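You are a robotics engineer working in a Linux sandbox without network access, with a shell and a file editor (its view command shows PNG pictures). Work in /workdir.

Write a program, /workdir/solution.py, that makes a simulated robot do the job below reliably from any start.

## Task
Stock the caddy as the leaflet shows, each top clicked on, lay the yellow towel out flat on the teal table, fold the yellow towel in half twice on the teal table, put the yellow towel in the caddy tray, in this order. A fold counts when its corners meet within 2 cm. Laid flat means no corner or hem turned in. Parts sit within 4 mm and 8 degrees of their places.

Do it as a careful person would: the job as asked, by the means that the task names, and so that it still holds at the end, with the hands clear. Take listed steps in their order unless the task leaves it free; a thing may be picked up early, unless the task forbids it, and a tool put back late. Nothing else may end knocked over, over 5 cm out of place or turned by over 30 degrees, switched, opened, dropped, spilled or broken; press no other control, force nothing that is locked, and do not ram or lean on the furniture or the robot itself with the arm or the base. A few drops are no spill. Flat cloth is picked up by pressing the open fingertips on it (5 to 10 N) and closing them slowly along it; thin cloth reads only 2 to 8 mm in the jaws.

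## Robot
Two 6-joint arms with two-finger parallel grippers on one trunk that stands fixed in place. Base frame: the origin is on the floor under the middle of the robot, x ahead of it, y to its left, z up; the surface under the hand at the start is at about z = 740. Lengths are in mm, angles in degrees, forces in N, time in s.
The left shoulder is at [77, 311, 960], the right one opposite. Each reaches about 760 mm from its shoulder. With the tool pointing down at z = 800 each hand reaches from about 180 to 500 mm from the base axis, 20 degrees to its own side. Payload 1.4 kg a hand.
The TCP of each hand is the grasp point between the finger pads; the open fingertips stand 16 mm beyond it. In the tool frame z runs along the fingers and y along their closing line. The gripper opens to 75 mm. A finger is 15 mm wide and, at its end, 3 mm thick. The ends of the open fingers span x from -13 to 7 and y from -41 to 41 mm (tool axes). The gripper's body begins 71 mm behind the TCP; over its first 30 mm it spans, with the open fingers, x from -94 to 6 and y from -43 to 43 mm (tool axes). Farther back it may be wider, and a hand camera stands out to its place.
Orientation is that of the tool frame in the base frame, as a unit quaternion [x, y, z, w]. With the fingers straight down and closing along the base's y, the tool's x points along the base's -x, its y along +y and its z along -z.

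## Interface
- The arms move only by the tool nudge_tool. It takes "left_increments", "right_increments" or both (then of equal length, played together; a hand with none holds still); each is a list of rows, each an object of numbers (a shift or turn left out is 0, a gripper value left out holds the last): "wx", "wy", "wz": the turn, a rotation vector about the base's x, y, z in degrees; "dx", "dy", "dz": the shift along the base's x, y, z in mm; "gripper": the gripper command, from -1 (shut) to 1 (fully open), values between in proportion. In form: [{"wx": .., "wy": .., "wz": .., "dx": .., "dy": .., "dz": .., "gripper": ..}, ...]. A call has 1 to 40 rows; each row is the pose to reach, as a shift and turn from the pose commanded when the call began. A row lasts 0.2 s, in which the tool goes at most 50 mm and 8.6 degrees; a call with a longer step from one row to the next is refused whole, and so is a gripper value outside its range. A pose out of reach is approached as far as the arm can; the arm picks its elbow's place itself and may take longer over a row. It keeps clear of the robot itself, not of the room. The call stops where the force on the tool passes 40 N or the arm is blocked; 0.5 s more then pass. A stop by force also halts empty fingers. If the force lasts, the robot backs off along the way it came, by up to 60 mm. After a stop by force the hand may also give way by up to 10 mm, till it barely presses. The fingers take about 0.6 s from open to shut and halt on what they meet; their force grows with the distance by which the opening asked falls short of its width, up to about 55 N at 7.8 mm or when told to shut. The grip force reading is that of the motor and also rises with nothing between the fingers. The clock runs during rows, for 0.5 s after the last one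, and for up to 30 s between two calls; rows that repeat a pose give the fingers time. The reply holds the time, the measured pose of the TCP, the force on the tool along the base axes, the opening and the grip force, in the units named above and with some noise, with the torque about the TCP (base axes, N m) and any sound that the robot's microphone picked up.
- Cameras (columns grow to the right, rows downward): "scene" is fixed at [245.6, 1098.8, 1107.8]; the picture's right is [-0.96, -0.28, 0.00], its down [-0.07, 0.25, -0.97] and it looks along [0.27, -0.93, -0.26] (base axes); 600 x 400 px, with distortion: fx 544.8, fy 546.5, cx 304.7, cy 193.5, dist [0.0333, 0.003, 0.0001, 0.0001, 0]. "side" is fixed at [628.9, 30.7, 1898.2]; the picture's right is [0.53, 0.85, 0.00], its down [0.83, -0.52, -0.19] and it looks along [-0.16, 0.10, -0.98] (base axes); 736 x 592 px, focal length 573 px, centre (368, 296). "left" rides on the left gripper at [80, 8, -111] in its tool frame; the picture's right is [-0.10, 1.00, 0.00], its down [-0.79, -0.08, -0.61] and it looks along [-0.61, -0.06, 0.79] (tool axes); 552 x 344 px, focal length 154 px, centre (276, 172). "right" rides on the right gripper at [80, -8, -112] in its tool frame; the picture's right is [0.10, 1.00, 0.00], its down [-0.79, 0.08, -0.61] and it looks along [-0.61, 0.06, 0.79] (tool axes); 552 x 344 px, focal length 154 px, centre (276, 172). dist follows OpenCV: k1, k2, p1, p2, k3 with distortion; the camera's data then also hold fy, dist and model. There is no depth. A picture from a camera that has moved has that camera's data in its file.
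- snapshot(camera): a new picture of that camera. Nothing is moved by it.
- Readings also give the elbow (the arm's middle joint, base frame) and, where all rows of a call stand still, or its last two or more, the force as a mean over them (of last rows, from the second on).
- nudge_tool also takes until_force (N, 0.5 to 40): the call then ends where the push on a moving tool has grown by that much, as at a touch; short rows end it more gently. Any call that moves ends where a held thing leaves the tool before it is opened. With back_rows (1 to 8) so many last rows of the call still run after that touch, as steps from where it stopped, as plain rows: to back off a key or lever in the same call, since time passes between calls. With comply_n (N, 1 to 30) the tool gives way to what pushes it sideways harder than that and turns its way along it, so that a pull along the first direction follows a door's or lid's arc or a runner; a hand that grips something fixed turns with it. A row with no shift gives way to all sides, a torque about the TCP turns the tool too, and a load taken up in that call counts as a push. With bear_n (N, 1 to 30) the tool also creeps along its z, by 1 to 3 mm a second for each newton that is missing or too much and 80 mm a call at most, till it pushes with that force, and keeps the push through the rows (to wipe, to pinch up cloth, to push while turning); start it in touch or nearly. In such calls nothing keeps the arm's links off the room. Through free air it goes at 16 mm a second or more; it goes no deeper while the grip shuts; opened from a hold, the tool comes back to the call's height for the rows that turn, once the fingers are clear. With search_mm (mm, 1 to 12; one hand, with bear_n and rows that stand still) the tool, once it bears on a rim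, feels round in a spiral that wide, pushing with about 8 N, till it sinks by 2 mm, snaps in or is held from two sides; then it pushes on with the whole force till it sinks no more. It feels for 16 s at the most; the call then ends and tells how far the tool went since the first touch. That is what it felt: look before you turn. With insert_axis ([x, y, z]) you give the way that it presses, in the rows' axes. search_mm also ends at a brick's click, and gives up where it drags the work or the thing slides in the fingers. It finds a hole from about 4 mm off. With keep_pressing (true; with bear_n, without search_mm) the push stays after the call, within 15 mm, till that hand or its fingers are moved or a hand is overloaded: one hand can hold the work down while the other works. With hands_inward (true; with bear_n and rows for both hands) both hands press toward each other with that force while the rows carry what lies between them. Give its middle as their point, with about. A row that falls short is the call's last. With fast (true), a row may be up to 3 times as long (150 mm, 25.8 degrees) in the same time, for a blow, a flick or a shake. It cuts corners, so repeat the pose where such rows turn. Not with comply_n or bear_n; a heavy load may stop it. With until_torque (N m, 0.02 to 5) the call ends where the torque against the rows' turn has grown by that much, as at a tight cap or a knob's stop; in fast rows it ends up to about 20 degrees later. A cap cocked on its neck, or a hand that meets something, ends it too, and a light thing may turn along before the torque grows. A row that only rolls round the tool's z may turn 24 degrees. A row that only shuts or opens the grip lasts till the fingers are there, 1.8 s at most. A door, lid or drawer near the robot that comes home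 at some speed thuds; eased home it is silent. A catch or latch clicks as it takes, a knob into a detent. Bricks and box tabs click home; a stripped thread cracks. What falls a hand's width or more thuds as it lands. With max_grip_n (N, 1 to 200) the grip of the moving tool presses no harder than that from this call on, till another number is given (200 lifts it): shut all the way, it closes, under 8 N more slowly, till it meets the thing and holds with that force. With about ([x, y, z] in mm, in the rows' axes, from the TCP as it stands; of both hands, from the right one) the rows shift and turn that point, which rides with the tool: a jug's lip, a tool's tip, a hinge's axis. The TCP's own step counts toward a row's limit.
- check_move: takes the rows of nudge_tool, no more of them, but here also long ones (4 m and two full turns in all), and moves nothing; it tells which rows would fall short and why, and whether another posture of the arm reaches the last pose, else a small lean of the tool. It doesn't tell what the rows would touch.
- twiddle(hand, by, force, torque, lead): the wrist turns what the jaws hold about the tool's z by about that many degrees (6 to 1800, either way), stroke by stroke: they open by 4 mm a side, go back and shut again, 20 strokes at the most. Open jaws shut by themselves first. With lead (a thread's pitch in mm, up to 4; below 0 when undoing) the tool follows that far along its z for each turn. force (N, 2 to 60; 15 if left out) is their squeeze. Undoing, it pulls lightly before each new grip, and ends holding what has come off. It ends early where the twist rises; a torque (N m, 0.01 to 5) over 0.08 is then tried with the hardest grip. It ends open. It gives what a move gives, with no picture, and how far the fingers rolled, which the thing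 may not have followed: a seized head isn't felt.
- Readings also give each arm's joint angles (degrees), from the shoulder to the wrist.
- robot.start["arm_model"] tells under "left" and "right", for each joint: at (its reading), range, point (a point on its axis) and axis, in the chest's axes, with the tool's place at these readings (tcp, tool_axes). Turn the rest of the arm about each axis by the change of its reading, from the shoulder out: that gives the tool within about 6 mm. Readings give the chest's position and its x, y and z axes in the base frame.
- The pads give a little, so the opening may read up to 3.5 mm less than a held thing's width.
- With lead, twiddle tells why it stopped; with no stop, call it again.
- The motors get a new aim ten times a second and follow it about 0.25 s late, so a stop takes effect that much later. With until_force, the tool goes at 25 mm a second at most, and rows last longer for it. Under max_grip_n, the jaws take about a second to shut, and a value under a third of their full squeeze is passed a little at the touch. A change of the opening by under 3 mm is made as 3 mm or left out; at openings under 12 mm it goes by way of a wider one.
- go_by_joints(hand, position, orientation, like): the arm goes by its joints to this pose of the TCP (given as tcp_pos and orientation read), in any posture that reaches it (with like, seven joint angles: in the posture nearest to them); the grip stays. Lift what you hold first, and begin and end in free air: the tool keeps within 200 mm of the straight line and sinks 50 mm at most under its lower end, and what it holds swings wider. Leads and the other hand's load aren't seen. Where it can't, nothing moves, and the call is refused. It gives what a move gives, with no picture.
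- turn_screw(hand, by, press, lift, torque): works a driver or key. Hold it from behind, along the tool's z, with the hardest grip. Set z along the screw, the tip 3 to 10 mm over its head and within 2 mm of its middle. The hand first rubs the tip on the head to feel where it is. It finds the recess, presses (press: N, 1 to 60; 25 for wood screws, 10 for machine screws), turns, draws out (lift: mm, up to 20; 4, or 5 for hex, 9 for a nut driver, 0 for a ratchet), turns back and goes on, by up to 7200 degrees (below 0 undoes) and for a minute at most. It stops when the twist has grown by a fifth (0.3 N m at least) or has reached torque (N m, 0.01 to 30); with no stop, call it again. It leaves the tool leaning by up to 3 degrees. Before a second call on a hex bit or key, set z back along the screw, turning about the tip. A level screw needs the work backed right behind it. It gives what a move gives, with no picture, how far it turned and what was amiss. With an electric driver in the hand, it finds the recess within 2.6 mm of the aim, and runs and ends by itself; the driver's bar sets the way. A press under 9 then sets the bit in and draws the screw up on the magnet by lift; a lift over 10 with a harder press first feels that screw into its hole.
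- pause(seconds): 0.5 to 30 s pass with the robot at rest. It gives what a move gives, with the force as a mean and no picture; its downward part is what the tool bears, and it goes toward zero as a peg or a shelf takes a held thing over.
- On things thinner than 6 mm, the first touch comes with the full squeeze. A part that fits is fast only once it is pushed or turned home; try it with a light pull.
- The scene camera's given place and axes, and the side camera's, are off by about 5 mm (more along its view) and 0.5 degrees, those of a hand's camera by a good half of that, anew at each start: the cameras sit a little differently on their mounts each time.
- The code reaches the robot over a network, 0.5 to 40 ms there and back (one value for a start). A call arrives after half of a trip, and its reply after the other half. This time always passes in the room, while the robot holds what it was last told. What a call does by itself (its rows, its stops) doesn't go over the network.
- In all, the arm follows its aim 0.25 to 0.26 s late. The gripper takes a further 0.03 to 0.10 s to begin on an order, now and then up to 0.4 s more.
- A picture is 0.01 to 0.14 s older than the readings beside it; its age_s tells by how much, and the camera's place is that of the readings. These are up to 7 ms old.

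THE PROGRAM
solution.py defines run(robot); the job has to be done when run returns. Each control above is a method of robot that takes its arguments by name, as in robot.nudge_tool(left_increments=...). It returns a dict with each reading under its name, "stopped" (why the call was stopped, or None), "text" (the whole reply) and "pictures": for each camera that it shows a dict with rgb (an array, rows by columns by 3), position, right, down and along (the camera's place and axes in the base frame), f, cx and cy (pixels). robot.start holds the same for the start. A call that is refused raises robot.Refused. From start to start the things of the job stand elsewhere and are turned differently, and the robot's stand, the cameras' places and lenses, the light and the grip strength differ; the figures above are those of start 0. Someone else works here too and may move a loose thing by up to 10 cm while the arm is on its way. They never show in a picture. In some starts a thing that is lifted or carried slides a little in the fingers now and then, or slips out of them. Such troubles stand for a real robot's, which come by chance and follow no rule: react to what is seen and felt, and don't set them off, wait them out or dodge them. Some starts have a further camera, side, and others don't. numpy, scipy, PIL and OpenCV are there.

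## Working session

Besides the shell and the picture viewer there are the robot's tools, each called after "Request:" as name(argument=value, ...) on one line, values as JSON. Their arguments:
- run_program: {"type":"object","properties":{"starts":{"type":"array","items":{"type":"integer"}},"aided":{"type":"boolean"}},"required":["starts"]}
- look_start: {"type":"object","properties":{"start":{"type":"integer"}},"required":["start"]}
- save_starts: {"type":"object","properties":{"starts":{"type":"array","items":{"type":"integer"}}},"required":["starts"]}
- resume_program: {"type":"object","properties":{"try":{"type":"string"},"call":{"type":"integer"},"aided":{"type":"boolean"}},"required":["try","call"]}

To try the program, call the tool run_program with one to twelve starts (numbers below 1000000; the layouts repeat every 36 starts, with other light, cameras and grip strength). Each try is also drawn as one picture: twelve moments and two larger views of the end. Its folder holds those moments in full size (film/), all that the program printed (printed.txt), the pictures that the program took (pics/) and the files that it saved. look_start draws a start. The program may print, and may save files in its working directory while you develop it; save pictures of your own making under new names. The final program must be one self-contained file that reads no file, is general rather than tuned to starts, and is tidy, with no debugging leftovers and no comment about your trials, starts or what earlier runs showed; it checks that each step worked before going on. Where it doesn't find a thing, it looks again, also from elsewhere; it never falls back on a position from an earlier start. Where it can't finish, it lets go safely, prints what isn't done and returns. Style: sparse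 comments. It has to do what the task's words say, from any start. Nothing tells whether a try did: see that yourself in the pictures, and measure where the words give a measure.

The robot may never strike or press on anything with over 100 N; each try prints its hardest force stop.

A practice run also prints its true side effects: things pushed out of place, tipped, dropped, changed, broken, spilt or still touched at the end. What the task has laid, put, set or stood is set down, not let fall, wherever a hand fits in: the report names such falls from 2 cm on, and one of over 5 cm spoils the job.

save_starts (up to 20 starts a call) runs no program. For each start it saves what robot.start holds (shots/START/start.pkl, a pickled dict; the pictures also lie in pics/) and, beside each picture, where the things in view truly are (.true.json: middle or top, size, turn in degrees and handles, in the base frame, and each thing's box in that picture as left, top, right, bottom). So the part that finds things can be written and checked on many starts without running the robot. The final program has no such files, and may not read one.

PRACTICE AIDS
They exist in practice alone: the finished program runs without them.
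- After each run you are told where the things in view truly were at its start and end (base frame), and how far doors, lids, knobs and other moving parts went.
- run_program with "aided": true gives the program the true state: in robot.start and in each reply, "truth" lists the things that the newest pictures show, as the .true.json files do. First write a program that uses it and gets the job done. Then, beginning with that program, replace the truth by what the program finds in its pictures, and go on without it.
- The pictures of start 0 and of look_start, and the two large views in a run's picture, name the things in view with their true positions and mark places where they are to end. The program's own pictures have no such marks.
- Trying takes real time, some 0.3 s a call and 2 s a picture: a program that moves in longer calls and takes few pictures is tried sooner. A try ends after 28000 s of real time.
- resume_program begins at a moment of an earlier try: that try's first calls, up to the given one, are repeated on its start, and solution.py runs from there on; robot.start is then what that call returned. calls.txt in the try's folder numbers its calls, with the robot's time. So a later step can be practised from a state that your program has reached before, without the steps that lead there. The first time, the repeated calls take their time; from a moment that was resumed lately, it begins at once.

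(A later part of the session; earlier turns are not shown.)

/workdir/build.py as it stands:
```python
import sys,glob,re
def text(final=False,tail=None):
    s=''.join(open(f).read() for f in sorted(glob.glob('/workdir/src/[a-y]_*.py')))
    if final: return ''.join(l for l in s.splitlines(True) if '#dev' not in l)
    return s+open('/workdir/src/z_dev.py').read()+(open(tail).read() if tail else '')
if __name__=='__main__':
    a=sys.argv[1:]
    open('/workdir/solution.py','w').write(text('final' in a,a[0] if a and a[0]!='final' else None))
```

```bash
cd /workdir; cat src/g_stock.py
```

```text
class Stocker:
    """Puts the bottle, the applicator and the tin into their wells, and clicks each one's top on."""

    PAIRS = (("bottle", "cap"), ("applicator", "grip"), ("tin", "lid"))
    WELL_FLOOR = 12.0
    OVERLAP = {"cap": 15.0, "grip": 10.0, "lid": 9.0}
    HOVER = 14.0

    def __init__(self, cell):
        self.cell, self.scene, self.rig = cell, cell.scene, cell.rig

    def run(self):
        for base, top in self.PAIRS:
            self.install(base, None)
            self.install(top, base)

    def goal(self, name, base):
        """Where the part's foot ends, and the height at which it meets the rim."""
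        if base is None:
            well = self.scene.caddy.well(name)
            return at_height(well, self.WELL_FLOOR), well[2] + 1
        under = self.scene.parts[base]
        rim = under.origin[2] + under.kind.height
        return np.r_[under.xy, rim - self.OVERLAP[name]], rim

    def install(self, name, base):
        for _ in range(8):
            part = self.scene.parts.get(name) or self.cell.seek(name)
            plan = self.plan_direct(part, base)
            if plan is None:
                self.relay(part)
                continue
            arm, picking, placing = plan
            if self.pick(arm, part, picking) and self.seat(arm, name, base, placing):
                return
        raise Failure("the %s is not in its place" % name)

    def best_yaw(self, arm, kind, foot, tilt, opening, but, liked=None):
        """The cheapest attitude with that tilt in which the arm can hold such a part there, and its cost."""
        obstacles, radial, options = self.scene.obstacles(*but), arm.radial(foot), []
        for turned in range(-90, 91, 15):
            R = attitude(radial + turned, tilt)
            room = clearance([(foot + kind.grasp(R), R)], opening, obstacles)
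            away = turned if liked is None else wrap(radial + turned - liked)
            if room > 2.5:
                options.append((abs(away) / 12 + abs(turned) / 30 + 3 * max(12 - room, 0) ** 1.3, turned, R))
        for cost, _, R in sorted(options, key=lambda option: option[:2]):
            p = foot + kind.grasp(R)
            if arm.model.reaches(p, R, 8) and arm.model.reaches(p + 45 * UP, R, 0):
                return cost, R
        return np.inf, None

    @staticmethod
    def gape(kind):
        return min(2 * kind.radius + 22, OPEN)

    def plan_direct(self, part, base):
        arm, foot, plans = self.cell.left, self.goal(part.name, base)[0], []
        for tilt in (0, 10, 20, 28):
            first, picking = self.best_yaw(arm, part.kind, part.origin, tilt, self.gape(part.kind), [part])
            if picking is not None:
                second, placing = self.best_yaw(arm, part.kind, foot, tilt, 2 * part.kind.radius + 9,
                                                [part, self.scene.parts.get(base)])
                plans.append((first + second + 0.25 * tilt, picking, placing))
        cost, picking, placing = min(plans, key=lambda plan: plan[0], default=(np.inf, None, None))
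        note("direct", part.name, [round(plan[0], 1) for plan in plans])  #dev
        return (arm, picking, placing) if cost < np.inf else None

    def free_spots(self, part):
        """Places on the table with room round them that the left hand reaches nearly upright, the best first."""
        grid = Grid((self.cell.near_edge() + 55, -140), (560, 420), 15)
        room = np.min([thing.gap(grid.points(0)) for thing in self.scene.obstacles(part)], axis=0) - part.kind.radius
        reach = norm(grid.xy - self.cell.left.model.base[:2], axis=2)
        cost = 2 * np.maximum(60 - room, 0) + np.maximum(reach - 430, 0) + 0.15 * norm(grid.xy - part.xy, axis=2)
        cost[(room < 22) | (reach < 240) | (reach > 540) | (norm(grid.xy - part.xy, axis=2) < 40)] = np.inf
        spots = []
        while len(spots) < 8 and cost.min() < np.inf:
            spots.append(grid.best(-cost)[0])
            cost[norm(grid.xy - spots[-1], axis=2) < 45] = np.inf
        return spots

    def relay(self, part):
        """Sets a part that is awkward to reach down on a better spot."""
        plans, spots = [], self.free_spots(part)
        for arm in self.cell.arms:
            for tilt in (0, 15, 25, 32, 38, 43, 48, 53, 58):
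                first, picking = self.best_yaw(arm, part.kind, part.origin, tilt, self.gape(part.kind), [part])
                for rank, xy in enumerate(spots if picking is not None else ()):
                    second, placing = self.best_yaw(arm, part.kind, at_height(xy, 0), tilt, self.gape(part.kind), [part])
                    if placing is not None:
                        plans.append((first + second + 0.4 * tilt + 2 * rank, arm, picking, placing, xy))
                        break
        if not plans:
            raise Failure("the %s is out of reach" % part.name)
        _, arm, picking, placing, xy = min(plans, key=lambda plan: plan[0])
        note("relay", part.name, arm.side, part.xy, xy, np.degrees(np.arccos(-picking[2, 2])))  #dev
        if self.pick(arm, part, picking):
            self.set_down(arm, xy, placing)

    def still_there(self, arm, part):
        """Looks at the part; where it has been moved, finds it again."""
        view = arm.snap()
        self.scene.register(view)
        fresh = Part(part.name, part.xy)
        matched = fresh.refine([view])
        note("look", part.name, matched, fresh.xy - part.xy, self.cell.truth(part.name, fresh.origin, view))  #dev
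        if matched > 0.5 and norm(fresh.xy - part.xy) < 4:
            self.cell.take_in(arm, view)
            return view, fresh
        del self.scene.parts[part.name]
        self.cell.take_in(arm, view)
        self.scene.parts[part.name] = part
        if not self.cell.spot(part.name, [view], self.cell.table_grid(part.xy)):
            self.cell.seek(part.name)
        return None, None

    def pick(self, arm, part, R):
        kind, opening = part.kind, self.gape(part.kind)
        above = max(45, kind.height - kind.tips + 12)
        p = part.origin + kind.grasp(R)
        hover = arm.within_reach(p + above * UP, R)
        if hover is None or self.cell.go(arm, hover, R, opening) or not self.still_there(arm, part)[0]:
            return False
        p = part.origin + kind.grasp(R)
        arm.trust_readings()
        stopped = arm.move(Step(p + 25 * UP, R, pace=25), Step(p + 5 * UP, R, pace=12))
        view, fresh = (None, None) if stopped else self.still_there(arm, part)
        if view is None:
            arm.move(Step(hover, R))
            return False
        p = arm.pose()[0] + fresh.origin + kind.grasp(R) - view.tool()[0]
        arm.trust_readings()
        arm.move(Step(p, R, 2 * kind.radius + 8, rows=2), rest=0)
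        arm.settle(p, R, 1.5, 1)
        arm.move(Step(p, R, 2 * kind.radius - 4, rows=3), Step(p, R, 0.0), rest=2)
        note("shut", part.name, arm.width, arm.pose()[0] - p)  #dev
        if not -6 < arm.width - 2 * kind.radius < 3:
            arm.move(Step(p, R, OPEN, rows=3), Step(hover, R, pace=25))
            return False
        view = arm.snap()
        self.scene.register(view)
        matched = fresh.refine([view])
        arm.held = Held(fresh, view.tool())
        note("held", matched, arm.held.origin, self.cell.truth(part.name, fresh.origin, view))  #dev
        del self.scene.parts[part.name]
        arm.move(Step(p + 15 * UP, R, pace=10), rest=0)
        return self.keeps(arm)

    def keeps(self, arm):
        """Whether the part is still in the jaws; if not, finds it again."""
        held = arm.held
        if -6 < arm.width - 2 * held.kind.radius < 3:
            return True
        note("LOST", held.name, arm.width)  #dev
        p, R = arm.pose()
        arm.held, self.scene.parts[held.name] = None, Part(held.name, p)
        arm.move(Step(p + 30 * UP, R, OPEN, rows=3))
        self.cell.seek(held.name)
        return False

    def carry(self, arm, foot, R, but=()):
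        for _ in range(3):
            stopped = self.cell.go(arm, foot - R @ arm.held.origin, R, but=but)
            if not self.keeps(arm):
                return False
            if not stopped:
                return True
        raise Failure("the %s hand is blocked" % arm.side)

    def release(self, arm, p, R):
        kind, arm.held = arm.held.kind, None
        arm.move(Step(p, R, rows=2), Step(p, R, 2 * kind.radius - 2, rows=1), Step(p, R, 2 * kind.radius + 9, rows=4),
                 Step(p, R), Step(p + (kind.height - kind.tips + 10) * UP, R, pace=12), rest=0)

    def set_down(self, arm, xy, R):
        name = arm.held.name
        if not self.carry(arm, at_height(xy, self.HOVER), R):
            return
        p, R = self.aim(arm, arm.snap(), at_height(xy, 0))[:2]
        arm.trust_readings()
        arm.move(Step(p + 3 * UP, R, pace=6), Step(p, R, force=-3 * UP, rows=3))
        note("set down", arm.pose()[0] - p)  #dev
        self.release(arm, np.r_[p[:2], arm.pose()[0][2]], R)
        self.scene.parts[name] = Part(name, xy)

    def aim(self, arm, view, foot):
        """The tool's pose that stands the held part upright on that spot, and how far it is off to the side."""
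        held = arm.held
        first = held.origin, held.axes
        matched, moved = held.follow(view)
        note("follow", matched, moved * [1, 1, 1, 57.3], self.cell.truth(held.name, held.pose(view.tool())[0], view, True))  #dev
        if matched < 0.35 or (norm(moved[:3]) < 2 and abs(moved[3]) < 0.035):
            held.origin, held.axes = first
        (p, R), seen = arm.pose(), view.tool()
        origin, axes = held.pose(seen)
        swing = turn(np.cross(axes[:, 2], UP))
        return p + foot - seen[0] - swing @ (origin - seen[0]), swing @ R, norm((foot - origin)[:2])

    def line_up(self, arm, name, base, R):
        """Brings the held part just over its seat. Returns the tool's pose at the seat."""
        arrived = False
        for _ in range(7):
            foot, rim = self.goal(name, base)
            if not arrived and not self.carry(arm, np.r_[foot[:2], rim + self.HOVER], R, [self.scene.parts.get(base)]):
                return None
            view = self.cell.look(arm)
            if not self.cell.check_caddy(arm, view):
                arrived = False
                continue
            foot, rim = self.goal(name, base)
            p, R, off = self.aim(arm, view, foot)
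            note("off", off, (p - arm.pose()[0]))  #dev
            if arrived and off < 0.8:
                break
            arrived = True
            arm.trust_readings()
            arm.move(Step(p + (rim - foot[2] + 5) * UP, R, pace=8))
            if not self.keeps(arm):
                return None
        return p, R, rim - foot[2]

    def seat(self, arm, name, base, R):
        lined = self.line_up(arm, name, base, R)
        if lined is None:
            return False
        seat, R, depth = lined
        self.rig.heard = ""
        shifts = [np.zeros(2)] + [radius * heading(angle + 15 * radius) for radius in (1.5, 3.0) for angle in range(0, 360, 60)]
        for shift in shifts:
            p = seat + np.r_[shift, 0]
            arm.settle(p + (depth + 4) * UP, R, 1.0 if shift.any() else 9)
            arm.trust_readings()
            arm.move(Step(p + (depth - 2) * UP, R, pace=3), Step(p + (depth - 2) * UP, R, force=-4 * UP, rows=3))
            note("peck", shift, arm.pose()[0] - p, "depth", depth, arm.force)  #dev
            if arm.pose()[0][2] < p[2] + depth - 3.5:
                break
            arm.move(Step(p + (depth + 4) * UP, R, rows=2), rest=0)
        p = np.r_[arm.pose()[0][:2], p[2]]
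        for force in (4, 8) if base is None else (4, 8, 12, 16, 20, 24, 28, 32):
            stopped = arm.move(Step(p, R, force=-force * UP, rows=3))
            note("push", force, arm.pose()[0] - p, arm.force, np.degrees(turn_of(arm.pose()[1] @ R.T)), arm.width, [l for l in self.rig.readings["text"].splitlines() if "ound" in l or "click" in l])  #dev
            if stopped or "click" in self.rig.heard:
                break
        p = np.r_[p[:2], arm.pose()[0][2] + 0.5]
        foot = arm.held.pose((p, R))[0]
        self.release(arm, p, R)
        self.scene.parts[name] = Part(name, self.goal(name, base)[0], self.goal(name, base)[0][2] - TABLE)
        if base is None:
            self.scene.caddy.filled.add(name)
        arm.move(Step(arm.pose()[0] + 20 * UP, R, 60))
        view = self.cell.look(arm)
        note("placed", name, foot - self.goal(name, base)[0], self.cell.truth(name, self.goal(name, base)[0], view))  #dev
        return True
```

```bash
cd /workdir; cat src/f_look.py; cat src/d_parts.py
```

```text
class Cell:
    """The robot and what it knows: looking, finding things and getting about."""

    # x, y, height, yaw, tilt and lean of the left hand and of the right hand.
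    SURVEY = [((310, 300, 250, 0, 0, 0), (320, -290, 250, 0, 0, 0)),
              ((350, 390, 200, -45, 0, 15), (330, -80, 220, 60, 15, 0)),
              ((390, 270, 160, 70, 0, -25), (450, -60, 190, 20, 25, 5)),
              ((320, 190, 160, 25, -8, 10), (290, -130, 170, 105, 0, -15)),
              ((490, 130, 200, -15, 28, 0), (420, -230, 170, -50, -5, 25)),
              ((420, -10, 190, -45, 22, 0), (270, -380, 200, 50, 0, 0)),
              ((270, 130, 180, -95, -5, 10), (500, -300, 220, 30, 25, -15))]

    def __init__(self, robot):
        self.rig = Rig(robot)
        self.left, self.right = self.arms = self.rig.arms
        self.scene = Scene(arm.model for arm in self.arms)

    def other(self, arm):
        return self.right if arm is self.left else self.left

    def survey(self):
        views = {arm: [View(arm.model, arm.q, arm.width, self.rig.robot.start["pictures"][arm.side])]
                 for arm in self.arms}
        for poses in self.SURVEY:
            self.rig.swing({arm: (at_height(pose, pose[2]), attitude(*pose[3:])) for arm, pose in zip(self.arms, poses)})
            for arm in self.arms:
                views[arm].append(arm.snap())
        scene, every = self.scene, views[self.left] + views[self.right]
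        scene.caddy = Caddy.search(views[self.left]) or Caddy.search(every, range(-40, 50, 10))
        if scene.caddy is None:
            raise Failure("the caddy is not in sight")
        rim = scene.caddy.world(rings([(150, 25)]))
        for arm in self.arms:
            fit_fingers(views[arm])
            for view in sorted(views[arm], key=lambda view: -view.sees(rim).sum() / norm(view.p - rim.mean(0))):
                view.place()
                scene.add(view)
            for view in views[arm]:
                view.place()
                view.mask_hand()
            scene.find_table([view for view in every if view.marks])
        scene.leaflet, scene.towel = Leaflet.search(every), Heap.search(every)
        for name in KINDS:
            self.spot(name, every, self.table_grid())
        for view in every:
            scene.register(view)
        scene.views = [view for view in every if view.marks]
        scene.kept = len(scene.views)
        scene.adjust(3)
        for view in every:
            view.forget()
        self.report("survey")  #dev

    def near_edge(self):
        edge = self.scene.edges.get("near")
        return edge.xy[0] if edge else self.scene.caddy.xy[0] - Caddy.HALF[0]

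    def table_grid(self, around=None, reach=170):
        low, high = np.array([self.near_edge(), -650.0]), np.array([850.0, 650.0])
        if around is not None:
            low, high = np.maximum(low, around - reach), np.minimum(high, around + reach)
        return Grid(low, high, 3)

    def spot(self, name, views, grid):
        scene = self.scene
        part = Part.search(name, views, grid, scene.obstacles(scene.parts.get(name), scene.towel))
        if part:
            scene.parts[name] = part
        return part

    def look(self, arm):
        view = arm.snap()
        self.take_in(arm, view)
        return view

    def take_in(self, arm, view):
        clear = view.clear.copy()
        if arm.held:
            arm.held.hide(view)
        self.scene.add(view)
        view.clear = clear

    def go(self, arm, p, R, opening=None, but=()):
        if norm((self.other(arm).pose()[0] - p)[:2]) < 400 or (self.other(arm).pose()[0][1] - p[1]) * arm.sign > -300:
            self.park(self.other(arm))
        arm.trust_readings()
        return arm.move(*arm.route(p, R, self.scene.obstacles(*but), opening))

    def park(self, arm):
        p, R = at_height((250, 430 * arm.sign), 200), attitude(20 * arm.sign)
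        if norm(arm.pose()[0] - p) > 30:
            arm.trust_readings()
            arm.move(*arm.route(p, R, self.scene.obstacles()))

    def vantage(self, arm, xy, distance, turned=0.0):
        """A free pose from which the arm's camera has the place in sight."""
        yaw = arm.radial(xy) + turned
        for tilt in (0, 10, 20, 30, 40, 50):
            R = attitude(yaw, tilt)
            p = at_height(xy, 0) - distance * R[:, 2]
            p[2] = max(p[2], TABLE + 135)
            if arm.model.reaches(p, R) and clearance([(p, R)], OPEN, self.scene.obstacles()) > 15:
                return p, R
        return None

    def nearest_arm(self, xy):
        return min(self.arms, key=lambda arm: norm(xy - arm.model.base[:2]))

    def seek(self, name):
        """Looks for a part round the place where it was last seen, and then all over the table."""
        old = self.scene.parts.get(name)
        last = self.scene.caddy.xy - [0, 280] if old is None else old.xy
        views = []
        for shift in ((0, 0), (-90, -110), (110, 100), (110, -110), (-90, 110), (40, -300), (240, 0), (-40, 330)):
            xy = np.maximum(last + shift, [self.near_edge() + 70, -600])
            arm = self.nearest_arm(xy)
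            pose = self.vantage(arm, xy, 190)
            if pose:
                self.go(arm, *pose, OPEN)
                views.append(self.look(arm))
                part = self.spot(name, views, self.table_grid()) or self.spot(name, views[-1:], self.table_grid())
                if part:
                    return part
        raise Failure("the %s is not to be found" % name)

    def check_caddy(self, arm, view):
        """Whether the caddy is where it was; if not, finds it again."""
        scene = self.scene
        hits, count = support(view, Landmark.match(scene.caddy, view, 3))
        note("caddy support", hits, count)  #dev
        if count < 12 or hits > 0.3 * count:
            return True
        self.seek_caddy(arm)
        return False

    def seek_caddy(self, arm):
        scene, old = self.scene, self.scene.caddy
        stock = {name: old.local(part.origin) for name, part in scene.parts.items() if part.foot > 0}
        views = []
        for shift, turned in (((-30, -40), 0), ((-60, 60), -25), ((0, -140), 30)):
            pose = self.vantage(arm, old.xy + shift, 240, turned)
            if pose:
                self.go(arm, *pose)
                views.append(arm.snap())
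        caddy = Caddy.search(views, np.degrees(old.pose[2]) + np.arange(-30, 31, 3)) if views else None
        if caddy is None:
            raise Failure("the caddy is not to be found")
        caddy.filled = old.filled
        caddy.refine(views)
        scene.caddy = caddy
        for view in views:
            self.take_in(arm, view)
        for name, local in stock.items():
            scene.parts[name].pose[:2] = caddy.world(local)[:2]


class Kind:
    """A turned part: its convex pieces as (radius, height) profiles, the round patch that gives it away,
    how high over its foot the fingertips end, and how far beyond the TCP they hold it."""

    def __init__(self, pieces, shade, patch, tips, depth):
        self.shade, self.patch, self.tips, self.depth = shade, patch, tips, depth
        self.radius = max(r for piece in pieces for r, _ in piece)
        self.height = max(z for piece in pieces for _, z in piece)
        self.clouds = [rings(piece) for piece in pieces]

    def grasp(self, R):
        """The TCP's place, counted from the foot, for a tool in this attitude."""
        lowest = min((R @ [x, 0, TIP])[2] for x in (-8, 5))
        return np.r_[-(R @ [-1, 0, self.depth])[:2], self.tips - lowest]


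KINDS = {
    "tin": Kind([[(25.6, 0), (25.6, 38.5), (24.8, 39.7)]], "cream", (23, 39), 19, 6),
    "cap": Kind([[(11.3, 0), (11.3, 17.5), (10.3, 19.2)]], "purple", (11, 16), 3, 8),
    "bottle": Kind([[(19.9, 0), (19.9, 70), (17, 76.5), (9, 81.5)], [(8, 81.5), (8, 97.3)]], "white", (17, 80), 38, 0),
    "applicator": Kind([[(24, 0), (24, 25), (23, 28.3)], [(6.5, 28.3), (6.5, 38)]], "grey", (22, 29), 17, 10),
    "lid": Kind([[(29.3, 0), (29.3, 11), (28.5, 12.2)]], "green", (29, 11), 2, 11),
    "grip": Kind([[(12.7, 0), (14.6, 21), (14.6, 24.5), (12.5, 26.6)]], "black", (14, 20), 9, 4),
}


def silhouette(view, kind, origin, axes):
    """Points of a part's outline, their outward normals in the picture and their weights."""
    clouds = [cloud @ axes.T + origin for cloud in kind.clouds]
    hulls = []
    for cloud in clouds:
        pixels = view.project(cloud)
        order = cv2.convexHull(np.float32(pixels), returnPoints=False).ravel()
        along = np.roll(pixels[order], -1, 0) - pixels[order]
        hulls.append((cloud[order], pixels[order], unit(np.c_[along[:, 1], -along[:, 0]]), norm(along, axis=1)))
    pieces = []
    for hull in hulls:
        corners, _, normals, lengths = hull
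        counts = np.clip(lengths / 2.5, 1, 15).astype(int)
        edge = np.repeat(np.arange(len(counts)), counts)
        share = np.concatenate([(np.arange(count) + 0.5) / count for count in counts])
        points = corners[edge] + share[:, None] * (np.roll(corners, -1, 0) - corners)[edge]
        outside = view.sees(points)
        for other in hulls:
            if other is not hull:
                outside &= ((view.project(points)[:, None] - other[1]) * other[2]).sum(2).max(1) > 1
        pieces.append((points[outside], normals[edge][outside], np.minimum(lengths / counts / 2.5, 1)[edge][outside]))
    return [np.concatenate(column) for column in zip(*pieces)]


def match_outline(view, points, normals, trust, span):
    found, size = find_edges(view.rgb, view.project(points), normals, span)
    good = (size > 6) & (sample(view.clear, found + 2 * normals) > 0.9)
    return points, normals, found, trust * good


class Part(Landmark):
    """A part that stands upright, with its foot at a height over the table."""

    def __init__(self, name, xy, foot=0.0):
        super().__init__(xy)
        self.name, self.kind, self.foot = name, KINDS[name], foot

    @property
    def origin(self):
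        return at_height(self.pose, self.foot)

    def match(self, view, span):
        points, normals, trust = silhouette(view, self.kind, self.origin, np.eye(3))
        distance = norm(self.origin - view.p)
        return match_outline(view, points, normals, trust * np.clip((480 - distance) / 300, 0, 0.6), span)

    def refine(self, views, spans=(4, 3, 2, 2)):
        """Fits the place to the outline in the views; returns the share of the outline that is matched."""
        for span in spans:
            H, g, hits, count = 0.02 * np.eye(2), np.zeros(2), 0, 0
            for view in views:
                match = match_outline(view, *silhouette(view, self.kind, self.origin, np.eye(3)), span)
                miss, weight, gradient, _ = equations(view, *match, 0.35 * span)
                J = gradient[:, :2]
                H, g = H + J.T @ (J * weight[:, None]), g + J.T @ (weight * miss)
                hits, count = np.add((hits, count), support(view, match))
            self.pose[:2] -= np.linalg.solve(H, g)
        self.first = self.pose.copy()
        return hits / max(count, 15)

    def gap(self, points):
        offset = points - self.origin
        return np.maximum(norm(offset[..., :2], axis=-1) - self.kind.radius, offset[..., 2] - self.kind.height)

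    @classmethod
    def search(cls, name, views, grid, others):
        """The best place for the part on the grid, outside the other things, or None."""
        kind, distance = KINDS[name], norm(grid.patch(60), axis=2)
        radius, height = kind.patch
        shade, seen = grid.average(views, lambda view: view.shade(kind.shade), height, 0.05)
        teal = grid.average(views, lambda view: view.teal, 0, 0.05)[0]
        score = (mean_under(shade, distance < radius - 1)
                 - mean_under(shade, (distance > radius + 4) & (distance < radius + 12))
                 - mean_under(teal, distance < kind.radius - 3))
        score *= np.minimum(4 * mean_under(teal, (distance > kind.radius + 4) & (distance < kind.radius + 25)), 1)
        score[np.min([norm(grid.xy - view.model.base[:2], axis=2) for view in views], axis=0) > 790] = 0
        for other in others:
            score[other.gap(grid.points(0)) < kind.radius - 6] = 0
        for _ in range(3):
            xy, best = grid.best(score)
            if best < 0.3:
                return None
            part = cls(name, xy)
            near = sorted(views, key=lambda view: norm(view.p - part.origin))[:8]
            matched = part.refine(near)
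            part.score = (best, matched, grid.best(np.where(norm(grid.xy - xy, axis=2) < 35, 0, score))[1])  #dev
            if matched > 0.45:
                return part
            score[norm(grid.xy - xy, axis=2) < 25] = 0
        return None


class Held:
    """A part in the jaws, with its pose in the tool frame."""

    def __init__(self, part, tool):
        self.name, self.kind = part.name, part.kind
        self.origin, self.axes = (part.origin - tool[0]) @ tool[1], tool[1].T.copy()

    def pose(self, tool):
        return tool[0] + tool[1] @ self.origin, tool[1] @ self.axes

    def hide(self, view):
        for cloud in self.kind.clouds:
            paint(view.clear, view.project_tool(cloud @ self.axes.T + self.origin), 0, 3)

    def follow(self, view):
        """Fits the pose to the outline. Returns the share of it that is matched, and the slide and the turn."""
        tool, moved = view.tool(), np.zeros(4)
        first = self.origin, self.axes
        firmness = np.diag(np.array([1.0, 0.6, 4.0, np.radians(2)]) ** -2)
        slide = np.column_stack([np.cross([0, 1, 0], self.axes[:, 2]), [0, 1, 0], self.axes[:, 2]])
        for span in (7, 5, 4, 3, 2, 2):
            match = match_outline(view, *silhouette(view, self.kind, *self.pose(tool)), span)
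            miss, weight, gradient, _ = equations(view, *match, 0.35 * span)
            J = np.c_[gradient @ tool[1] @ slide, (gradient * np.cross(tool[1][:, 1], match[0] - tool[0])).sum(1)]
            moved -= np.linalg.solve(J.T @ (J * weight[:, None]) + firmness, J.T @ (weight * miss) + firmness @ moved)
            swing = turn([0, moved[3], 0])
            self.origin, self.axes = swing @ first[0] + slide @ moved[:3], swing @ first[1]
        hits, count = support(view, match)
        return hits / max(count, 10), moved


class Heap:
    """The room that the towel takes up."""

    def __init__(self, outline, height=45.0):
        self.corners = cv2.convexHull(np.float32(outline))[:, 0].astype(float)
        along = unit(np.roll(self.corners, -1, 0) - self.corners)
        self.normals, self.height = np.c_[along[:, 1], -along[:, 0]], height

    def gap(self, points):
        beside = (points[..., :2] @ self.normals.T - (self.corners * self.normals).sum(1)).max(-1)
        return np.maximum(beside, points[..., 2] - TABLE - np.clip(3 - 0.4 * beside, 3, self.height))

    @classmethod
    def search(cls, views):
        grid = Grid((120, -800), (900, 700), 5)
        yellow, seen = grid.average(views, lambda view: view.shade("yellow"), 12, 0.02)
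        count, labels, stats, _ = cv2.connectedComponentsWithStats(np.uint8((yellow > 0.5 * seen) & (seen > 0.3)))
        if count < 2 or stats[1:, 4].max() < 200:
            return None
        return cls(grid.xy[labels == 1 + np.argmax(stats[1:, 4])])


class Leaflet(Landmark):
    """The leaflet's stand, a tent of card; its place is the middle of its front edge."""

    WIDTH, DEPTH, HEIGHT = 420.0, 193.0, 265.0

    def gap(self, points):
        x, y, z = np.moveaxis(self.local(points), -1, 0)
        across, rise = unit(np.array([self.HEIGHT, self.DEPTH / 2]))
        return np.maximum((np.abs(x - self.DEPTH / 2) - self.DEPTH / 2) * across + z * rise, np.abs(y) - self.WIDTH / 2)

    @classmethod
    def search(cls, views):
        grid = Grid((300, -400), (950, 900), 5)
        white, teal = (grid.average(views, lambda view: view.shade(name), 0, 0.05)[0] for name in ("white", "teal"))
        patch, found = grid.patch(280), []
        for yaw in range(-40, 41, 2):
            x, beyond = patch @ heading(yaw), np.abs(patch @ heading(yaw + 90)) - cls.WIDTH / 2
            score = (mean_under(white - teal, (x > 0) & (x < 30) & (beyond < 0))
                     + mean_under(teal - white, (x < 0) & (x > -25) & (beyond < 0))
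                     + 0.3 * mean_under(teal - white, (x > 0) & (x < 60) & (beyond > 0) & (beyond < 25)))
            found.append((*grid.best(score), yaw))
        xy, score, yaw = max(found, key=lambda item: item[1])
        return cls(xy, np.radians(yaw)) if score > 0.6 else None
```

```bash
cd /workdir; cat src/b_view.py
```

```text
def finger(side, opening):
    """The corners of a finger in the tool frame."""
    corners = [(5, 0, 17), (-8, 0, 17), (5, 3, 17), (-8, 3, 17), (5, 8, -11), (-22, 0, -4), (-40, 0, -24),
               (5, 25, -52), (5, 25, -69), (5, 0, -69), (-60, 0, -69), (5, 5, -85)]
    return (np.array(corners, float) + [0, opening / 2, 0]) * [1, side, 1]


HAND = np.array([(x, y, z) for x, z in ((5, -57), (5, -90), (-20, -125), (-90, -125), (-90, -71))
                 for y in (-45, 45)], float)


def sample(image, pixels):
    flat = np.asarray(pixels, np.float32).reshape(-1, 2) - 0.5
    padded = np.r_[flat, np.zeros((-len(flat) % 1024 + 1024, 2), np.float32)].reshape(-1, 1024, 2)
    values = cv2.remap(image, padded, None, cv2.INTER_LINEAR, borderMode=cv2.BORDER_CONSTANT)
    return values.reshape((-1,) + image.shape[2:])[:len(flat)].reshape(pixels.shape[:-1] + image.shape[2:])


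def blur(image, sigma):
    return cv2.GaussianBlur(np.asarray(image, np.float32), (0, 0), sigma)


def disc(radius):
    size = 2 * int(round(radius)) + 1
    return cv2.getStructuringElement(cv2.MORPH_ELLIPSE, (size, size))


def mean_under(image, kernel):
    return cv2.filter2D(np.float32(image), -1, np.float32(kernel / kernel.sum()), borderType=cv2.BORDER_CONSTANT)


def paint(mask, pixels, value, grow=0):
    hull = cv2.convexHull(np.clip(pixels, -2000, 2000).round().astype(np.int32))
    cv2.fillConvexPoly(mask, hull, value)
    if grow:
        cv2.polylines(mask, [hull], True, value, 2 * grow)


def find_edges(image, at, normals, span, weights=None):
    """The strongest colour step across each point (toward the given colour, if any), and its size."""
    steps = np.arange(-span - 1.5, span + 1.6, 0.5)
    profile = sample(image, at[:, None] + steps[:, None] * normals[:, None])
    jump, steps = profile[:, 4:] - profile[:, :-4], steps[2:-2]
    size = norm(jump, axis=2) / np.sqrt(3) if weights is None else jump @ weights
    best = np.argmax(size * np.exp(-0.25 * (steps / span) ** 2), axis=1)
    inner, rows = np.clip(best, 1, len(steps) - 2), np.arange(len(at))
    before, peak, after = (size[rows, inner + k] for k in (-1, 0, 1))
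    offset = steps[inner] + 0.25 * np.clip((before - after) / np.minimum(before - 2 * peak + after, -1e-6), -2, 2)
    return at + offset[:, None] * normals, np.where(best == inner, peak, 0)


class View:
    """A picture of a hand camera, with its pose and the edges that were matched in it."""

    TEAL = np.array([-0.31, -0.02])
    # Ranges of red, blue and lightness.
    SHADES = {"teal": ((-9, -0.16), (-0.15, 0.2), (-1.2, 9)), "wood": ((0.15, 0.6), (-0.7, -0.2), (-9, 9)),
              "yellow": ((-0.1, 0.45), (-9, -0.65), (-9, 9)), "cream": ((-0.14, 0.18), (-0.65, -0.22), (0.15, 9)),
              "white": ((-0.12, 0.15), (-0.2, 0.1), (-0.05, 9)), "grey": ((-0.12, 0.2), (-0.15, 0.1), (-9, -0.05)),
              "green": ((-9, -0.1), (-9, -0.16), (-9, 9)), "purple": ((0.05, 9), (0.3, 9), (-9, 9)),
              "black": ((-0.15, 0.2), (-0.2, 0.15), (-9, 0.3))}

    def __init__(self, model, q, opening, picture):
        self.model, self.q, self.opening = model, q, opening
        self.focal, self.centre = picture["f"], np.array([picture["cx"], picture["cy"]])
        self.rgb = picture["rgb"].astype(np.float32)
        self.play, self.marks = np.zeros(6), []
        self.place()
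        self.mask_hand()
        self.classify()

    def place(self):
        p, R, self.slope = self.model.camera(self.q)
        self.p, self.R = p + self.play[:3], turn(self.play[3:]) @ R
        joints = self.slope[:, :6] * self.model.PLAY
        self.slack = joints @ joints.T + np.diag([0.3] * 3 + [5e-4] * 3) ** 2

    def forget(self):
        self.rgb = self.clear = self.red = self.blue = self.light = self.teal = self.wood = None

    def pixels(self, seen):
        return self.centre + self.focal * seen[..., :2] / np.maximum(seen[..., 2:], 1)

    def project(self, points):
        return self.pixels((points - self.p) @ self.R)

    def project_tool(self, points):
        shift, axes = self.model.eye()
        return self.pixels((points - shift) @ axes)

    def tool(self):
        shift, axes = self.model.eye()
        R = self.R @ axes.T
        return self.p - R @ shift, R

    def gradient(self, points, normals):
        """How far each point's image moves along its normal per mm that the point moves."""
        seen = (points - self.p) @ self.R
        across = np.c_[normals, -(normals * seen[:, :2]).sum(1) / seen[:, 2]]
        return self.focal / seen[:, 2:] * across @ self.R.T

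    def mask_hand(self):
        mask = np.zeros(self.rgb.shape[:2], np.uint8)
        mask[3:-3, 3:-3] = 1
        for corners in (finger(-1, self.opening), finger(1, self.opening), HAND):
            paint(mask, self.project_tool(corners), 0, 10 if self.model.fingers is None else 2)
        self.clear = mask.astype(np.float32)

    def classify(self):
        """Colours as log ratios to green, with the cast taken out by the table's own colour."""
        logs = np.log(blur(self.rgb, 0.7) + 4)
        red, blue, light = logs[..., 0] - logs[..., 1], logs[..., 2] - logs[..., 1], logs[..., 1]
        table = (red < -0.15) & (np.abs(blue) < 0.2) & (light > 3.8) & (self.clear > 0)
        cast, level = np.zeros(2), np.log(110)
        if table.sum() > 2000:
            cast, level = [np.median(red[table]), np.median(blue[table])] - self.TEAL, np.percentile(light[table], 70)
        self.red, self.blue, self.light = red - np.float32(cast[0]), blue - np.float32(cast[1]), light - np.float32(level)
        self.teal, self.wood = self.shade("teal"), self.shade("wood")

    def shade(self, name):
        inside = np.ones(self.red.shape, bool)
        for channel, (low, high) in zip((self.red, self.blue, self.light), self.SHADES[name]):
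            inside &= (channel > low) & (channel < high)
        if name == "black":
            inside |= self.light < -1.2
        return inside.astype(np.float32)

    def sees(self, points):
        return (sample(self.clear, self.project(points)) > 0.9) & ((points - self.p) @ self.R[:, 2] > 20)

    def across(self, points, tangents):
        at = self.project(points)
        along = unit(self.project(points + 0.5 * tangents) - at)
        return at, np.c_[-along[:, 1], along[:, 0]]

    def read(self, image, points):
        """An image's values at points of the room, and whether the points are in sight."""
        pixels = self.project(points)
        return sample(image, pixels), sample(self.clear, pixels) * ((points - self.p) @ self.R[:, 2] > 20)


class Grid:
    """A patch of the table, rows along x and columns along y."""

    def __init__(self, low, high, step):
        self.low, self.step = np.array(low, float), step
        x, y = (np.arange(a, b, step) for a, b in zip(low, high))
        self.xy = np.stack(np.meshgrid(x, y, indexing="ij"), axis=-1).astype(np.float32)

    def points(self, height):
        return np.dstack([self.xy, np.full(self.xy.shape[:2], TABLE + height, np.float32)])

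    def average(self, views, pick, height, doubt=0.2):
        """The mean of what the views show on a level plane, and how much of it they see."""
        points, total, weight = self.points(height), 0.0, 0.0
        for view in views:
            values, seen = view.read(pick(view), points)
            offset = view.p - points
            seen = (seen * (300 / norm(offset, axis=2)) ** 2 * np.clip(unit(offset)[..., 2], 0, 1)).astype(np.float32)
            total, weight = total + values * (seen if values.ndim == 2 else seen[..., None]), weight + seen
        share = weight + doubt + 1e-6
        return total / (share if total.ndim == 2 else share[..., None]), weight / share

    def best(self, score):
        cell = np.unravel_index(np.argmax(score), score.shape)
        return self.xy[cell].astype(float), float(score[cell])

    def patch(self, radius):
        reach = self.step * np.ceil(radius / self.step)
        return Grid((-reach, -reach), (reach + self.step / 2, reach + self.step / 2), self.step).xy

    def cells(self, xy):
        return ((np.asarray(xy) - self.low) / self.step)[..., ::-1]


def fit_fingers(views):
    """Finds the open fingers in the mean of the views: the fingertips' middle in the camera's frame."""
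    view, image = views[0], np.mean([view.rgb for view in views], axis=0)
    inner = np.array([(-8.8, 0.8, 14.5), (-22.8, 0.8, -4.5), (-40.8, 0.8, -24.5)], float)
    outer = np.array([(4.2, 3.8, 14.5), (4.2, 8.6, -11.5), (4.2, 24.3, -48.5)], float)
    points, tangents = [], []
    for side in (-1, 1):
        for edge, way in ((inner, 1), (outer, -1)):
            edge = (edge + [0, view.opening / 2, 0]) * [1, side, 1]
            for a, b in zip(edge, edge[1:]):
                points.append(line(a, b, 10, 0.1))
                tangents.append(np.tile(unit(b - a) * side * way, (10, 1)))
    shift, axes = view.model.eye()
    points, tangents = (np.vstack(points) - shift) @ axes, np.vstack(tangents) @ axes
    along = unit(view.pixels(points + tangents) - view.pixels(points))
    normals, moved = np.c_[-along[:, 1], along[:, 0]], np.zeros(3)
    for span in (14, 10, 6, 4, 3, 2, 2):
        seen = points + moved
        at = view.pixels(seen)
        found, size = find_edges(image, at, normals, span, np.array([0, 0.5, 0.5]))
        miss = ((found - at) * normals).sum(1)
        J = view.focal / seen[:, 2:] * np.c_[normals, -(normals * seen[:, :2]).sum(1) / seen[:, 2]]
        weight = (size > 5) / (1 + (miss / (0.4 * span)) ** 2)
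        moved = moved + np.linalg.solve(J.T @ (J * weight[:, None]) + 0.02 * np.eye(3), J.T @ (weight * miss))
    if np.mean((size > 5) & (np.abs(miss) < 1)) > 0.6:
        view.model.fingers = (np.zeros(3) - shift) @ axes + moved
```

```bash
cd /workdir; cat src/c_scene.py; cat off.py
```

```text
TOWARD_TEAL = np.array([-1.0, 0.5, 0.5])


class Landmark:
    """Something at rest on the table, with a place (x, y, yaw) that the pictures refine."""

    SPREAD = np.array([40.0, 40.0, 1e-4])

    def __init__(self, xy, yaw=0.0):
        self.pose = np.array([xy[0], xy[1], yaw], float)
        self.first = self.pose.copy()

    @property
    def xy(self):
        return self.pose[:2].copy()

    def world(self, local):
        return np.asarray(local, float) @ turn([0, 0, self.pose[2]]).T + at_height(self.pose, 0)

    def local(self, points):
        return (points - at_height(self.pose, 0)) @ turn([0, 0, self.pose[2]])

    def slope(self, points, gradient):
        return np.c_[gradient[:, :2], (gradient * np.cross(UP, points - at_height(self.pose, 0))).sum(1)]

    def border(self, view):
        """Points, tangents and trust along the thing's border with the teal top."""
        return np.zeros((0, 3)), np.zeros((0, 3)), np.zeros(0)

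    def match(self, view, span):
        """Model points in sight, their normals, the edges found there and the trust in each."""
        points, tangents, trust = self.border(view)
        seen = view.sees(points)
        points, trust, (at, normals) = points[seen], trust[seen], view.across(points[seen], tangents[seen])
        found, size = find_edges(view.rgb, at, normals, span, TOWARD_TEAL)
        good = (size > 8) & (sample(view.teal, found + 2.5 * normals) > 0.5)
        good &= sample(view.clear, found - 3 * normals) > 0.9
        return points, normals, found, trust * good * self.accepts(view, found - 2 * normals)

    def accepts(self, view, inside):
        return sample(view.teal, inside) < 0.5


class TableEdge(Landmark):
    def __init__(self, xy, outward, length):
        super().__init__(xy)
        self.outward, self.length = np.array([*outward, 0.0]), length

    def border(self, view):
        along = np.cross(self.outward, UP)
        points = self.world(line(-along * self.length / 2, along * self.length / 2, int(self.length / 20)))
        above = (self.world(np.zeros(3)) - view.p) @ self.outward > 15
        points = points[above & (norm(points - view.p, axis=1) < 750)]
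        return points, np.tile(along, (len(points), 1)), np.full(len(points), 0.5)


class Caddy(Landmark):
    SPREAD = np.array([40.0, 40.0, np.radians(3)])
    HALF = np.array([113.0, 148.0])
    WALL, BLOCK, FLOOR = 28.5, 23.7, 8.0
    TRAY = (0, 35, FLOOR)
    WELLS = {"bottle": (72, -113, 20.8), "applicator": (0, -113, 24.8), "tin": (-72, -113, 26.8)}

    def __init__(self, xy, yaw=0.0):
        super().__init__(xy, yaw)
        self.filled = set()

    def well(self, name):
        return self.world([*self.WELLS[name][:2], self.BLOCK])

    def border(self, view):
        (x, y), eye, pieces = self.HALF, self.local(view.p)[:2], []
        for a, b, top in (((x, y), (-x, y), self.WALL), ((-x, y), (-x, -72), self.WALL),
                          ((-x, -84), (-x, -y), self.BLOCK), ((-x, -y), (x, -y), self.BLOCK),
                          ((x, -y), (x, -84), self.BLOCK), ((x, -72), (x, y), self.WALL)):
            along, count = unit(np.subtract(b, a)), int(norm(np.subtract(b, a)) / 10)
            height = 0.0 if (eye - a) @ [along[1], -along[0]] > 0 else top
            pieces.append((line((*a, height), (*b, height), count, 0.04), np.tile([*along, 0], (count, 1)),
                           np.full(count, 1.0 if height else 0.3)))
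        points, tangents, trust = (np.concatenate(column) for column in zip(*pieces))
        return self.world(points), tangents @ turn([0, 0, self.pose[2]]).T, trust

    def accepts(self, view, inside):
        return sample(view.wood, inside) > 0.5

    def gap(self, points):
        local = self.local(points)
        block = (np.abs(local) - [*self.HALF, self.BLOCK + 1]).max(-1)
        return np.minimum(block, (np.abs(local - [0, 35, 0]) - [113, 113, self.WALL + 1.5]).max(-1))

    def match(self, view, span):
        matches = [super().match(view, span)]
        for name, (_, _, radius) in self.WELLS.items():
            if span <= 3 and name not in self.filled and norm(self.well(name) - view.p) < 420:
                rim = rings([(radius, 0)], 24)
                rim = rim[view.sees(rim + self.well(name))]
                at, normals = view.across(rim + self.well(name), np.cross(UP, rim) / radius)
                found, size = find_edges(view.rgb, at, normals, span, np.full(3, 1 / 3))
                good = (size > 8) & (sample(view.wood, found + 2 * normals) > 0.5)
                matches.append((rim + self.well(name), normals, found, 1.0 * good))
        return tuple(np.concatenate(column) for column in zip(*matches))

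    def refine(self, views):
        for span in (8, 6, 4, 3, 2):
            H, g = np.diag([0.01, 0.01, 10.0]), np.zeros(3)
            for view in views:
                match = self.match(view, span)
                miss, weight, gradient, _ = equations(view, *match, 0.3 * span)
                J = self.slope(match[0], gradient)
                H, g = H + J.T @ (J * weight[:, None]), g + J.T @ (weight * miss)
            self.pose -= np.linalg.solve(H, g)
        self.first = self.pose.copy()

    @classmethod
    def search(cls, views, yaws=(0,)):
        grid = Grid((120, -400), (800, 800), 4)
        wood, teal = (grid.average(views, pick, 22)[0] for pick in (lambda v: v.wood, lambda v: v.teal))
        patch, found = grid.patch(220), []
        for yaw in yaws:
            beyond = (np.abs(patch @ np.array([heading(yaw), heading(yaw + 90)]).T) - cls.HALF).max(2)
            score = mean_under(wood - teal, beyond < 0) + 0.5 * mean_under(teal - wood, (beyond >= 0) & (beyond < 30))
            found.append((*grid.best(score), yaw))
        xy, score, yaw = max(found, key=lambda item: item[1])
        return cls(xy, np.radians(yaw)) if score > 0.25 else None


def support(view, match, within=1.2):
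    """How many of a match's points lie on an edge, and how many were in sight."""
    points, normals, found, trust = match
    miss = np.abs(((view.project(points) - found) * normals).sum(1))
    return int(((trust > 0) & (miss < within)).sum()), len(points)


def equations(view, points, normals, found, trust, scale=0.6):
    miss = ((view.project(points) - found) * normals).sum(1)
    gradient = view.gradient(points, normals)
    by_camera = np.c_[-gradient, np.cross(gradient, points - view.p)]
    return miss, trust / (scale ** 2 + miss ** 2), gradient, by_camera


class Scene:
    """What is known of the table, kept in step with the arms' calibration by a bundle adjustment."""

    def __init__(self, models):
        self.models, self.views, self.kept = list(models), [], 0
        self.caddy, self.edges, self.parts = None, {}, {}
        self.leaflet, self.towel = None, None
        self.columns, self.covariance = {}, None
        self.random = np.random.default_rng(0)

    def landmarks(self):
        return [self.caddy, *self.edges.values(), *(part for part in self.parts.values() if part.foot == 0)]

    def obstacles(self, *but):
        things = [self.caddy, self.leaflet, self.towel, *self.parts.values()]
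        return [thing for thing in things if thing is not None and thing not in but]

    def doubt(self, view):
        """The covariance of the view's pose against the caddy."""
        if self.covariance is None:
            spread = view.slope * view.model.SPREAD
            return spread @ spread.T + np.diag([20.0, 20.0, 0, 0, 0, 0]) ** 2 + view.slack
        anchor = self.caddy if self.caddy in self.columns else self.views[0].marks[0][0]
        J = np.zeros((6, len(self.covariance)))
        J[:, self.columns[view.model]] = view.slope
        J[:2, self.columns[anchor]] = -np.eye(3)[:2]
        return J @ self.covariance @ J.T + view.slack

    def scatter(self, view, doubt):
        """Tries many poses for a view whose pose is still far off, and keeps the best."""
        points, tangents, _ = (np.concatenate(c) for c in zip(*(m.border(view) for m in self.landmarks())))
        seen = view.sees(points)
        if seen.sum() < 15:
            return
        normals, offsets = view.across(points[seen], tangents[seen])[1], points[seen] - view.p
        root, mean, spread = np.linalg.cholesky(doubt), np.zeros(6), 1.3 * np.eye(6)
        for sigma in (5, 4, 3, 2, 1.5, 1.2):
            teal, draws = blur(view.teal, sigma), mean + self.random.standard_normal((500, 6)) @ spread.T
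            moves = draws @ root.T
            frames = np.array([turn(move[3:]) @ view.R for move in moves])
            at = view.pixels((offsets - moves[:, None, :3]) @ frames)
            score = (sample(teal, at + 1.5 * sigma * normals) - sample(teal, at - 1.5 * sigma * normals)).sum(1)
            elite = draws[np.argsort(0.3 * (draws ** 2).sum(1) - score)[:30]]
            mean, spread = elite.mean(0), np.linalg.cholesky(1.5 * np.cov(elite.T) + 1e-3 * np.eye(6))
        view.play = root @ mean
        view.place()

    def register(self, view):
        """Finds the view's pose from the things in it, and leaves out those that aren't where they were."""
        doubt = 2 * self.doubt(view)
        blur_px = view.focal * np.sqrt(np.trace(doubt[3:, 3:]) + np.trace(doubt[:3, :3]) / 300 ** 2)
        if blur_px > 3.5:
            self.scatter(view, doubt)
        landmarks, firmness = self.landmarks(), np.linalg.inv(doubt)
        for span in (6, 4, 3, 3, 2, 2)[0 if blur_px > 3.5 else 2:]:
            matches = [landmark.match(view, span) for landmark in landmarks]
            joined = [np.concatenate(column) for column in zip(*matches)]
            for _ in range(2):
                miss, weight, _, J = equations(view, *joined, 0.3 * span)
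                view.play = view.play - np.linalg.solve(J.T @ (J * weight[:, None]) + firmness,
                                                        J.T @ (weight * miss) + firmness @ view.play)
                view.place()
        view.marks = []
        for landmark, match in zip(landmarks, matches):
            self.mark(view, landmark, match)

    @staticmethod
    def mark(view, landmark, match):
        hits, count = support(view, match)
        if hits >= max(6, 0.4 * count):
            good = match[3] > 0
            view.marks.append((landmark, landmark.local(match[0][good]), *(item[good] for item in match[1:])))

    def add(self, view):
        self.register(view)
        if view.marks:
            self.views.append(view)
            del self.views[self.kept:max(self.kept, len(self.views) - 24)]
            for old in self.views[:-9] if self.kept else ():
                old.forget()
            self.adjust()

    def adjust(self, rounds=2):
        landmarks = list({id(mark[0]): mark[0] for view in self.views for mark in view.marks}.values())
        blocks = ([(m, "errors", m.MEAN, np.diag(m.SPREAD ** -2.0)) for m in self.models]
                  + [(m, "pose", m.first, np.diag(m.SPREAD ** -2.0)) for m in landmarks]
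                  + [(v, "play", np.zeros(6), np.linalg.inv(v.slack)) for v in self.views])
        ends = np.cumsum([len(block[2]) for block in blocks])
        columns = {block[0]: np.arange(end - len(block[2]), end) for block, end in zip(blocks, ends)}
        for _ in range(rounds):
            H, g = np.zeros((ends[-1], ends[-1])), np.zeros(ends[-1])

            def include(where, J, weight, miss):
                H[np.ix_(where, where)] += J.T @ (J * weight[:, None])
                g[where] += J.T @ (weight * miss)

            for owner, name, mean, firmness in blocks:
                H[np.ix_(columns[owner], columns[owner])] += firmness
                g[columns[owner]] += firmness @ (getattr(owner, name) - mean)
            for model in self.models:
                if model.fingers is not None:
                    shift, axes = model.eye()
                    J = axes.T @ np.c_[-np.eye(3), np.cross(np.eye(3), shift).T]
                    include(columns[model][6:12], J, np.array([4.0, 4.0, 1.0]), -shift @ axes - model.fingers)
            for view in self.views:
                for landmark, local, normals, found, trust in view.marks:
                    points = landmark.world(local)
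                    miss, weight, gradient, J = equations(view, points, normals, found, trust)
                    include(np.r_[columns[view.model], columns[landmark], columns[view]],
                            np.c_[J @ view.slope, landmark.slope(points, gradient), J], weight, miss)
            scale = np.diag(H) ** -0.5
            covariance = scale[:, None] * np.linalg.inv(H * np.outer(scale, scale)) * scale
            step = covariance @ g
            for owner, name, _, _ in blocks:
                setattr(owner, name, getattr(owner, name) - step[columns[owner]])
            for view in self.views:
                view.place()
        self.columns, self.covariance = columns, covariance

    def find_table(self, views):
        """The near and the side edges of the teal top."""
        grid = Grid((40, -1100), (1000, 1100), 3)
        teal, seen = grid.average(views, lambda view: view.teal, 0, 0.02)

        def rise(axis, sign, part):
            inner, outer = np.roll(teal, -4 * sign, axis), np.roll(seen - teal, 4 * sign, axis)
            score = blur((inner * outer * part).sum(1 - axis)[:, None], 1.5)[12:-12, 0]
            return grid.low[axis] + grid.step * (12 + np.argmax(score)), score.max() * grid.step

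        near, length = rise(0, 1, grid.xy[..., 0] < self.caddy.xy[0])
        if length > 120:
            self.edges["near"] = TableEdge((near, self.caddy.xy[1] - 300), (-1, 0), 1300)
        for name, sign in (("right", 1), ("left", -1)):
            y, length = rise(1, sign, sign * (self.caddy.xy[1] - grid.xy[..., 1]) > 200)
            if length > 150:
                self.edges[name] = TableEdge((near + 330, y), (0, -sign), 600)
import os; os.environ['OMP_NUM_THREADS']='1'; os.environ['OPENBLAS_NUM_THREADS']='1'
import build,types,pickle,sys,numpy as np,cv2
def module(tail=None):
    m=types.ModuleType('sol'); t=build.text(tail=tail); open('/tmp/sol_off.py','w').write(t); exec(compile(t,'/tmp/sol_off.py','exec'),m.__dict__); return m
def calls(run):
    out=[]
    with open(f'/workdir/runs/{run}/calls.pkl','rb') as f:
        while True:
            try: out.append(pickle.load(f))
            except Exception: break
    return out
def decode(r):
    r=dict(r); r['pictures']={k:dict(p,rgb=cv2.imdecode(p['rgb'],1)) for k,p in r.get('pictures',{}).items()}; return r
class End(BaseException): pass
class Replay:
    class Refused(Exception): pass
    def __init__(s,run,m,stop=None):
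        s.c=calls(run); s.m=m; s.start=decode(s.c[0][2]); s.i=0; s.stop=stop or len(s.c); m.DEV['n']=0; s.see(s.start)
    def see(s,r):
        if 'truth' in r: s.m.DEV['truth']={t['name']:t for t in r['truth']}
        s.m.DEV['time']=r.get('time',s.m.DEV['time'])
    def __getattr__(s,name):
        def call(**a):
            s.i+=1; s.m.DEV['n']=s.i
            if s.i>=min(s.stop+1,len(s.c)): raise End('end')
            n,aa,r=s.c[s.i]
            if n!=name or aa.get('camera')!=a.get('camera'): raise End(f'diverged at {s.i}: {n} vs {name}')
            if 'refused' in r: raise s.Refused(r['refused'])
            s.see(r); return decode(r)
        return call
```

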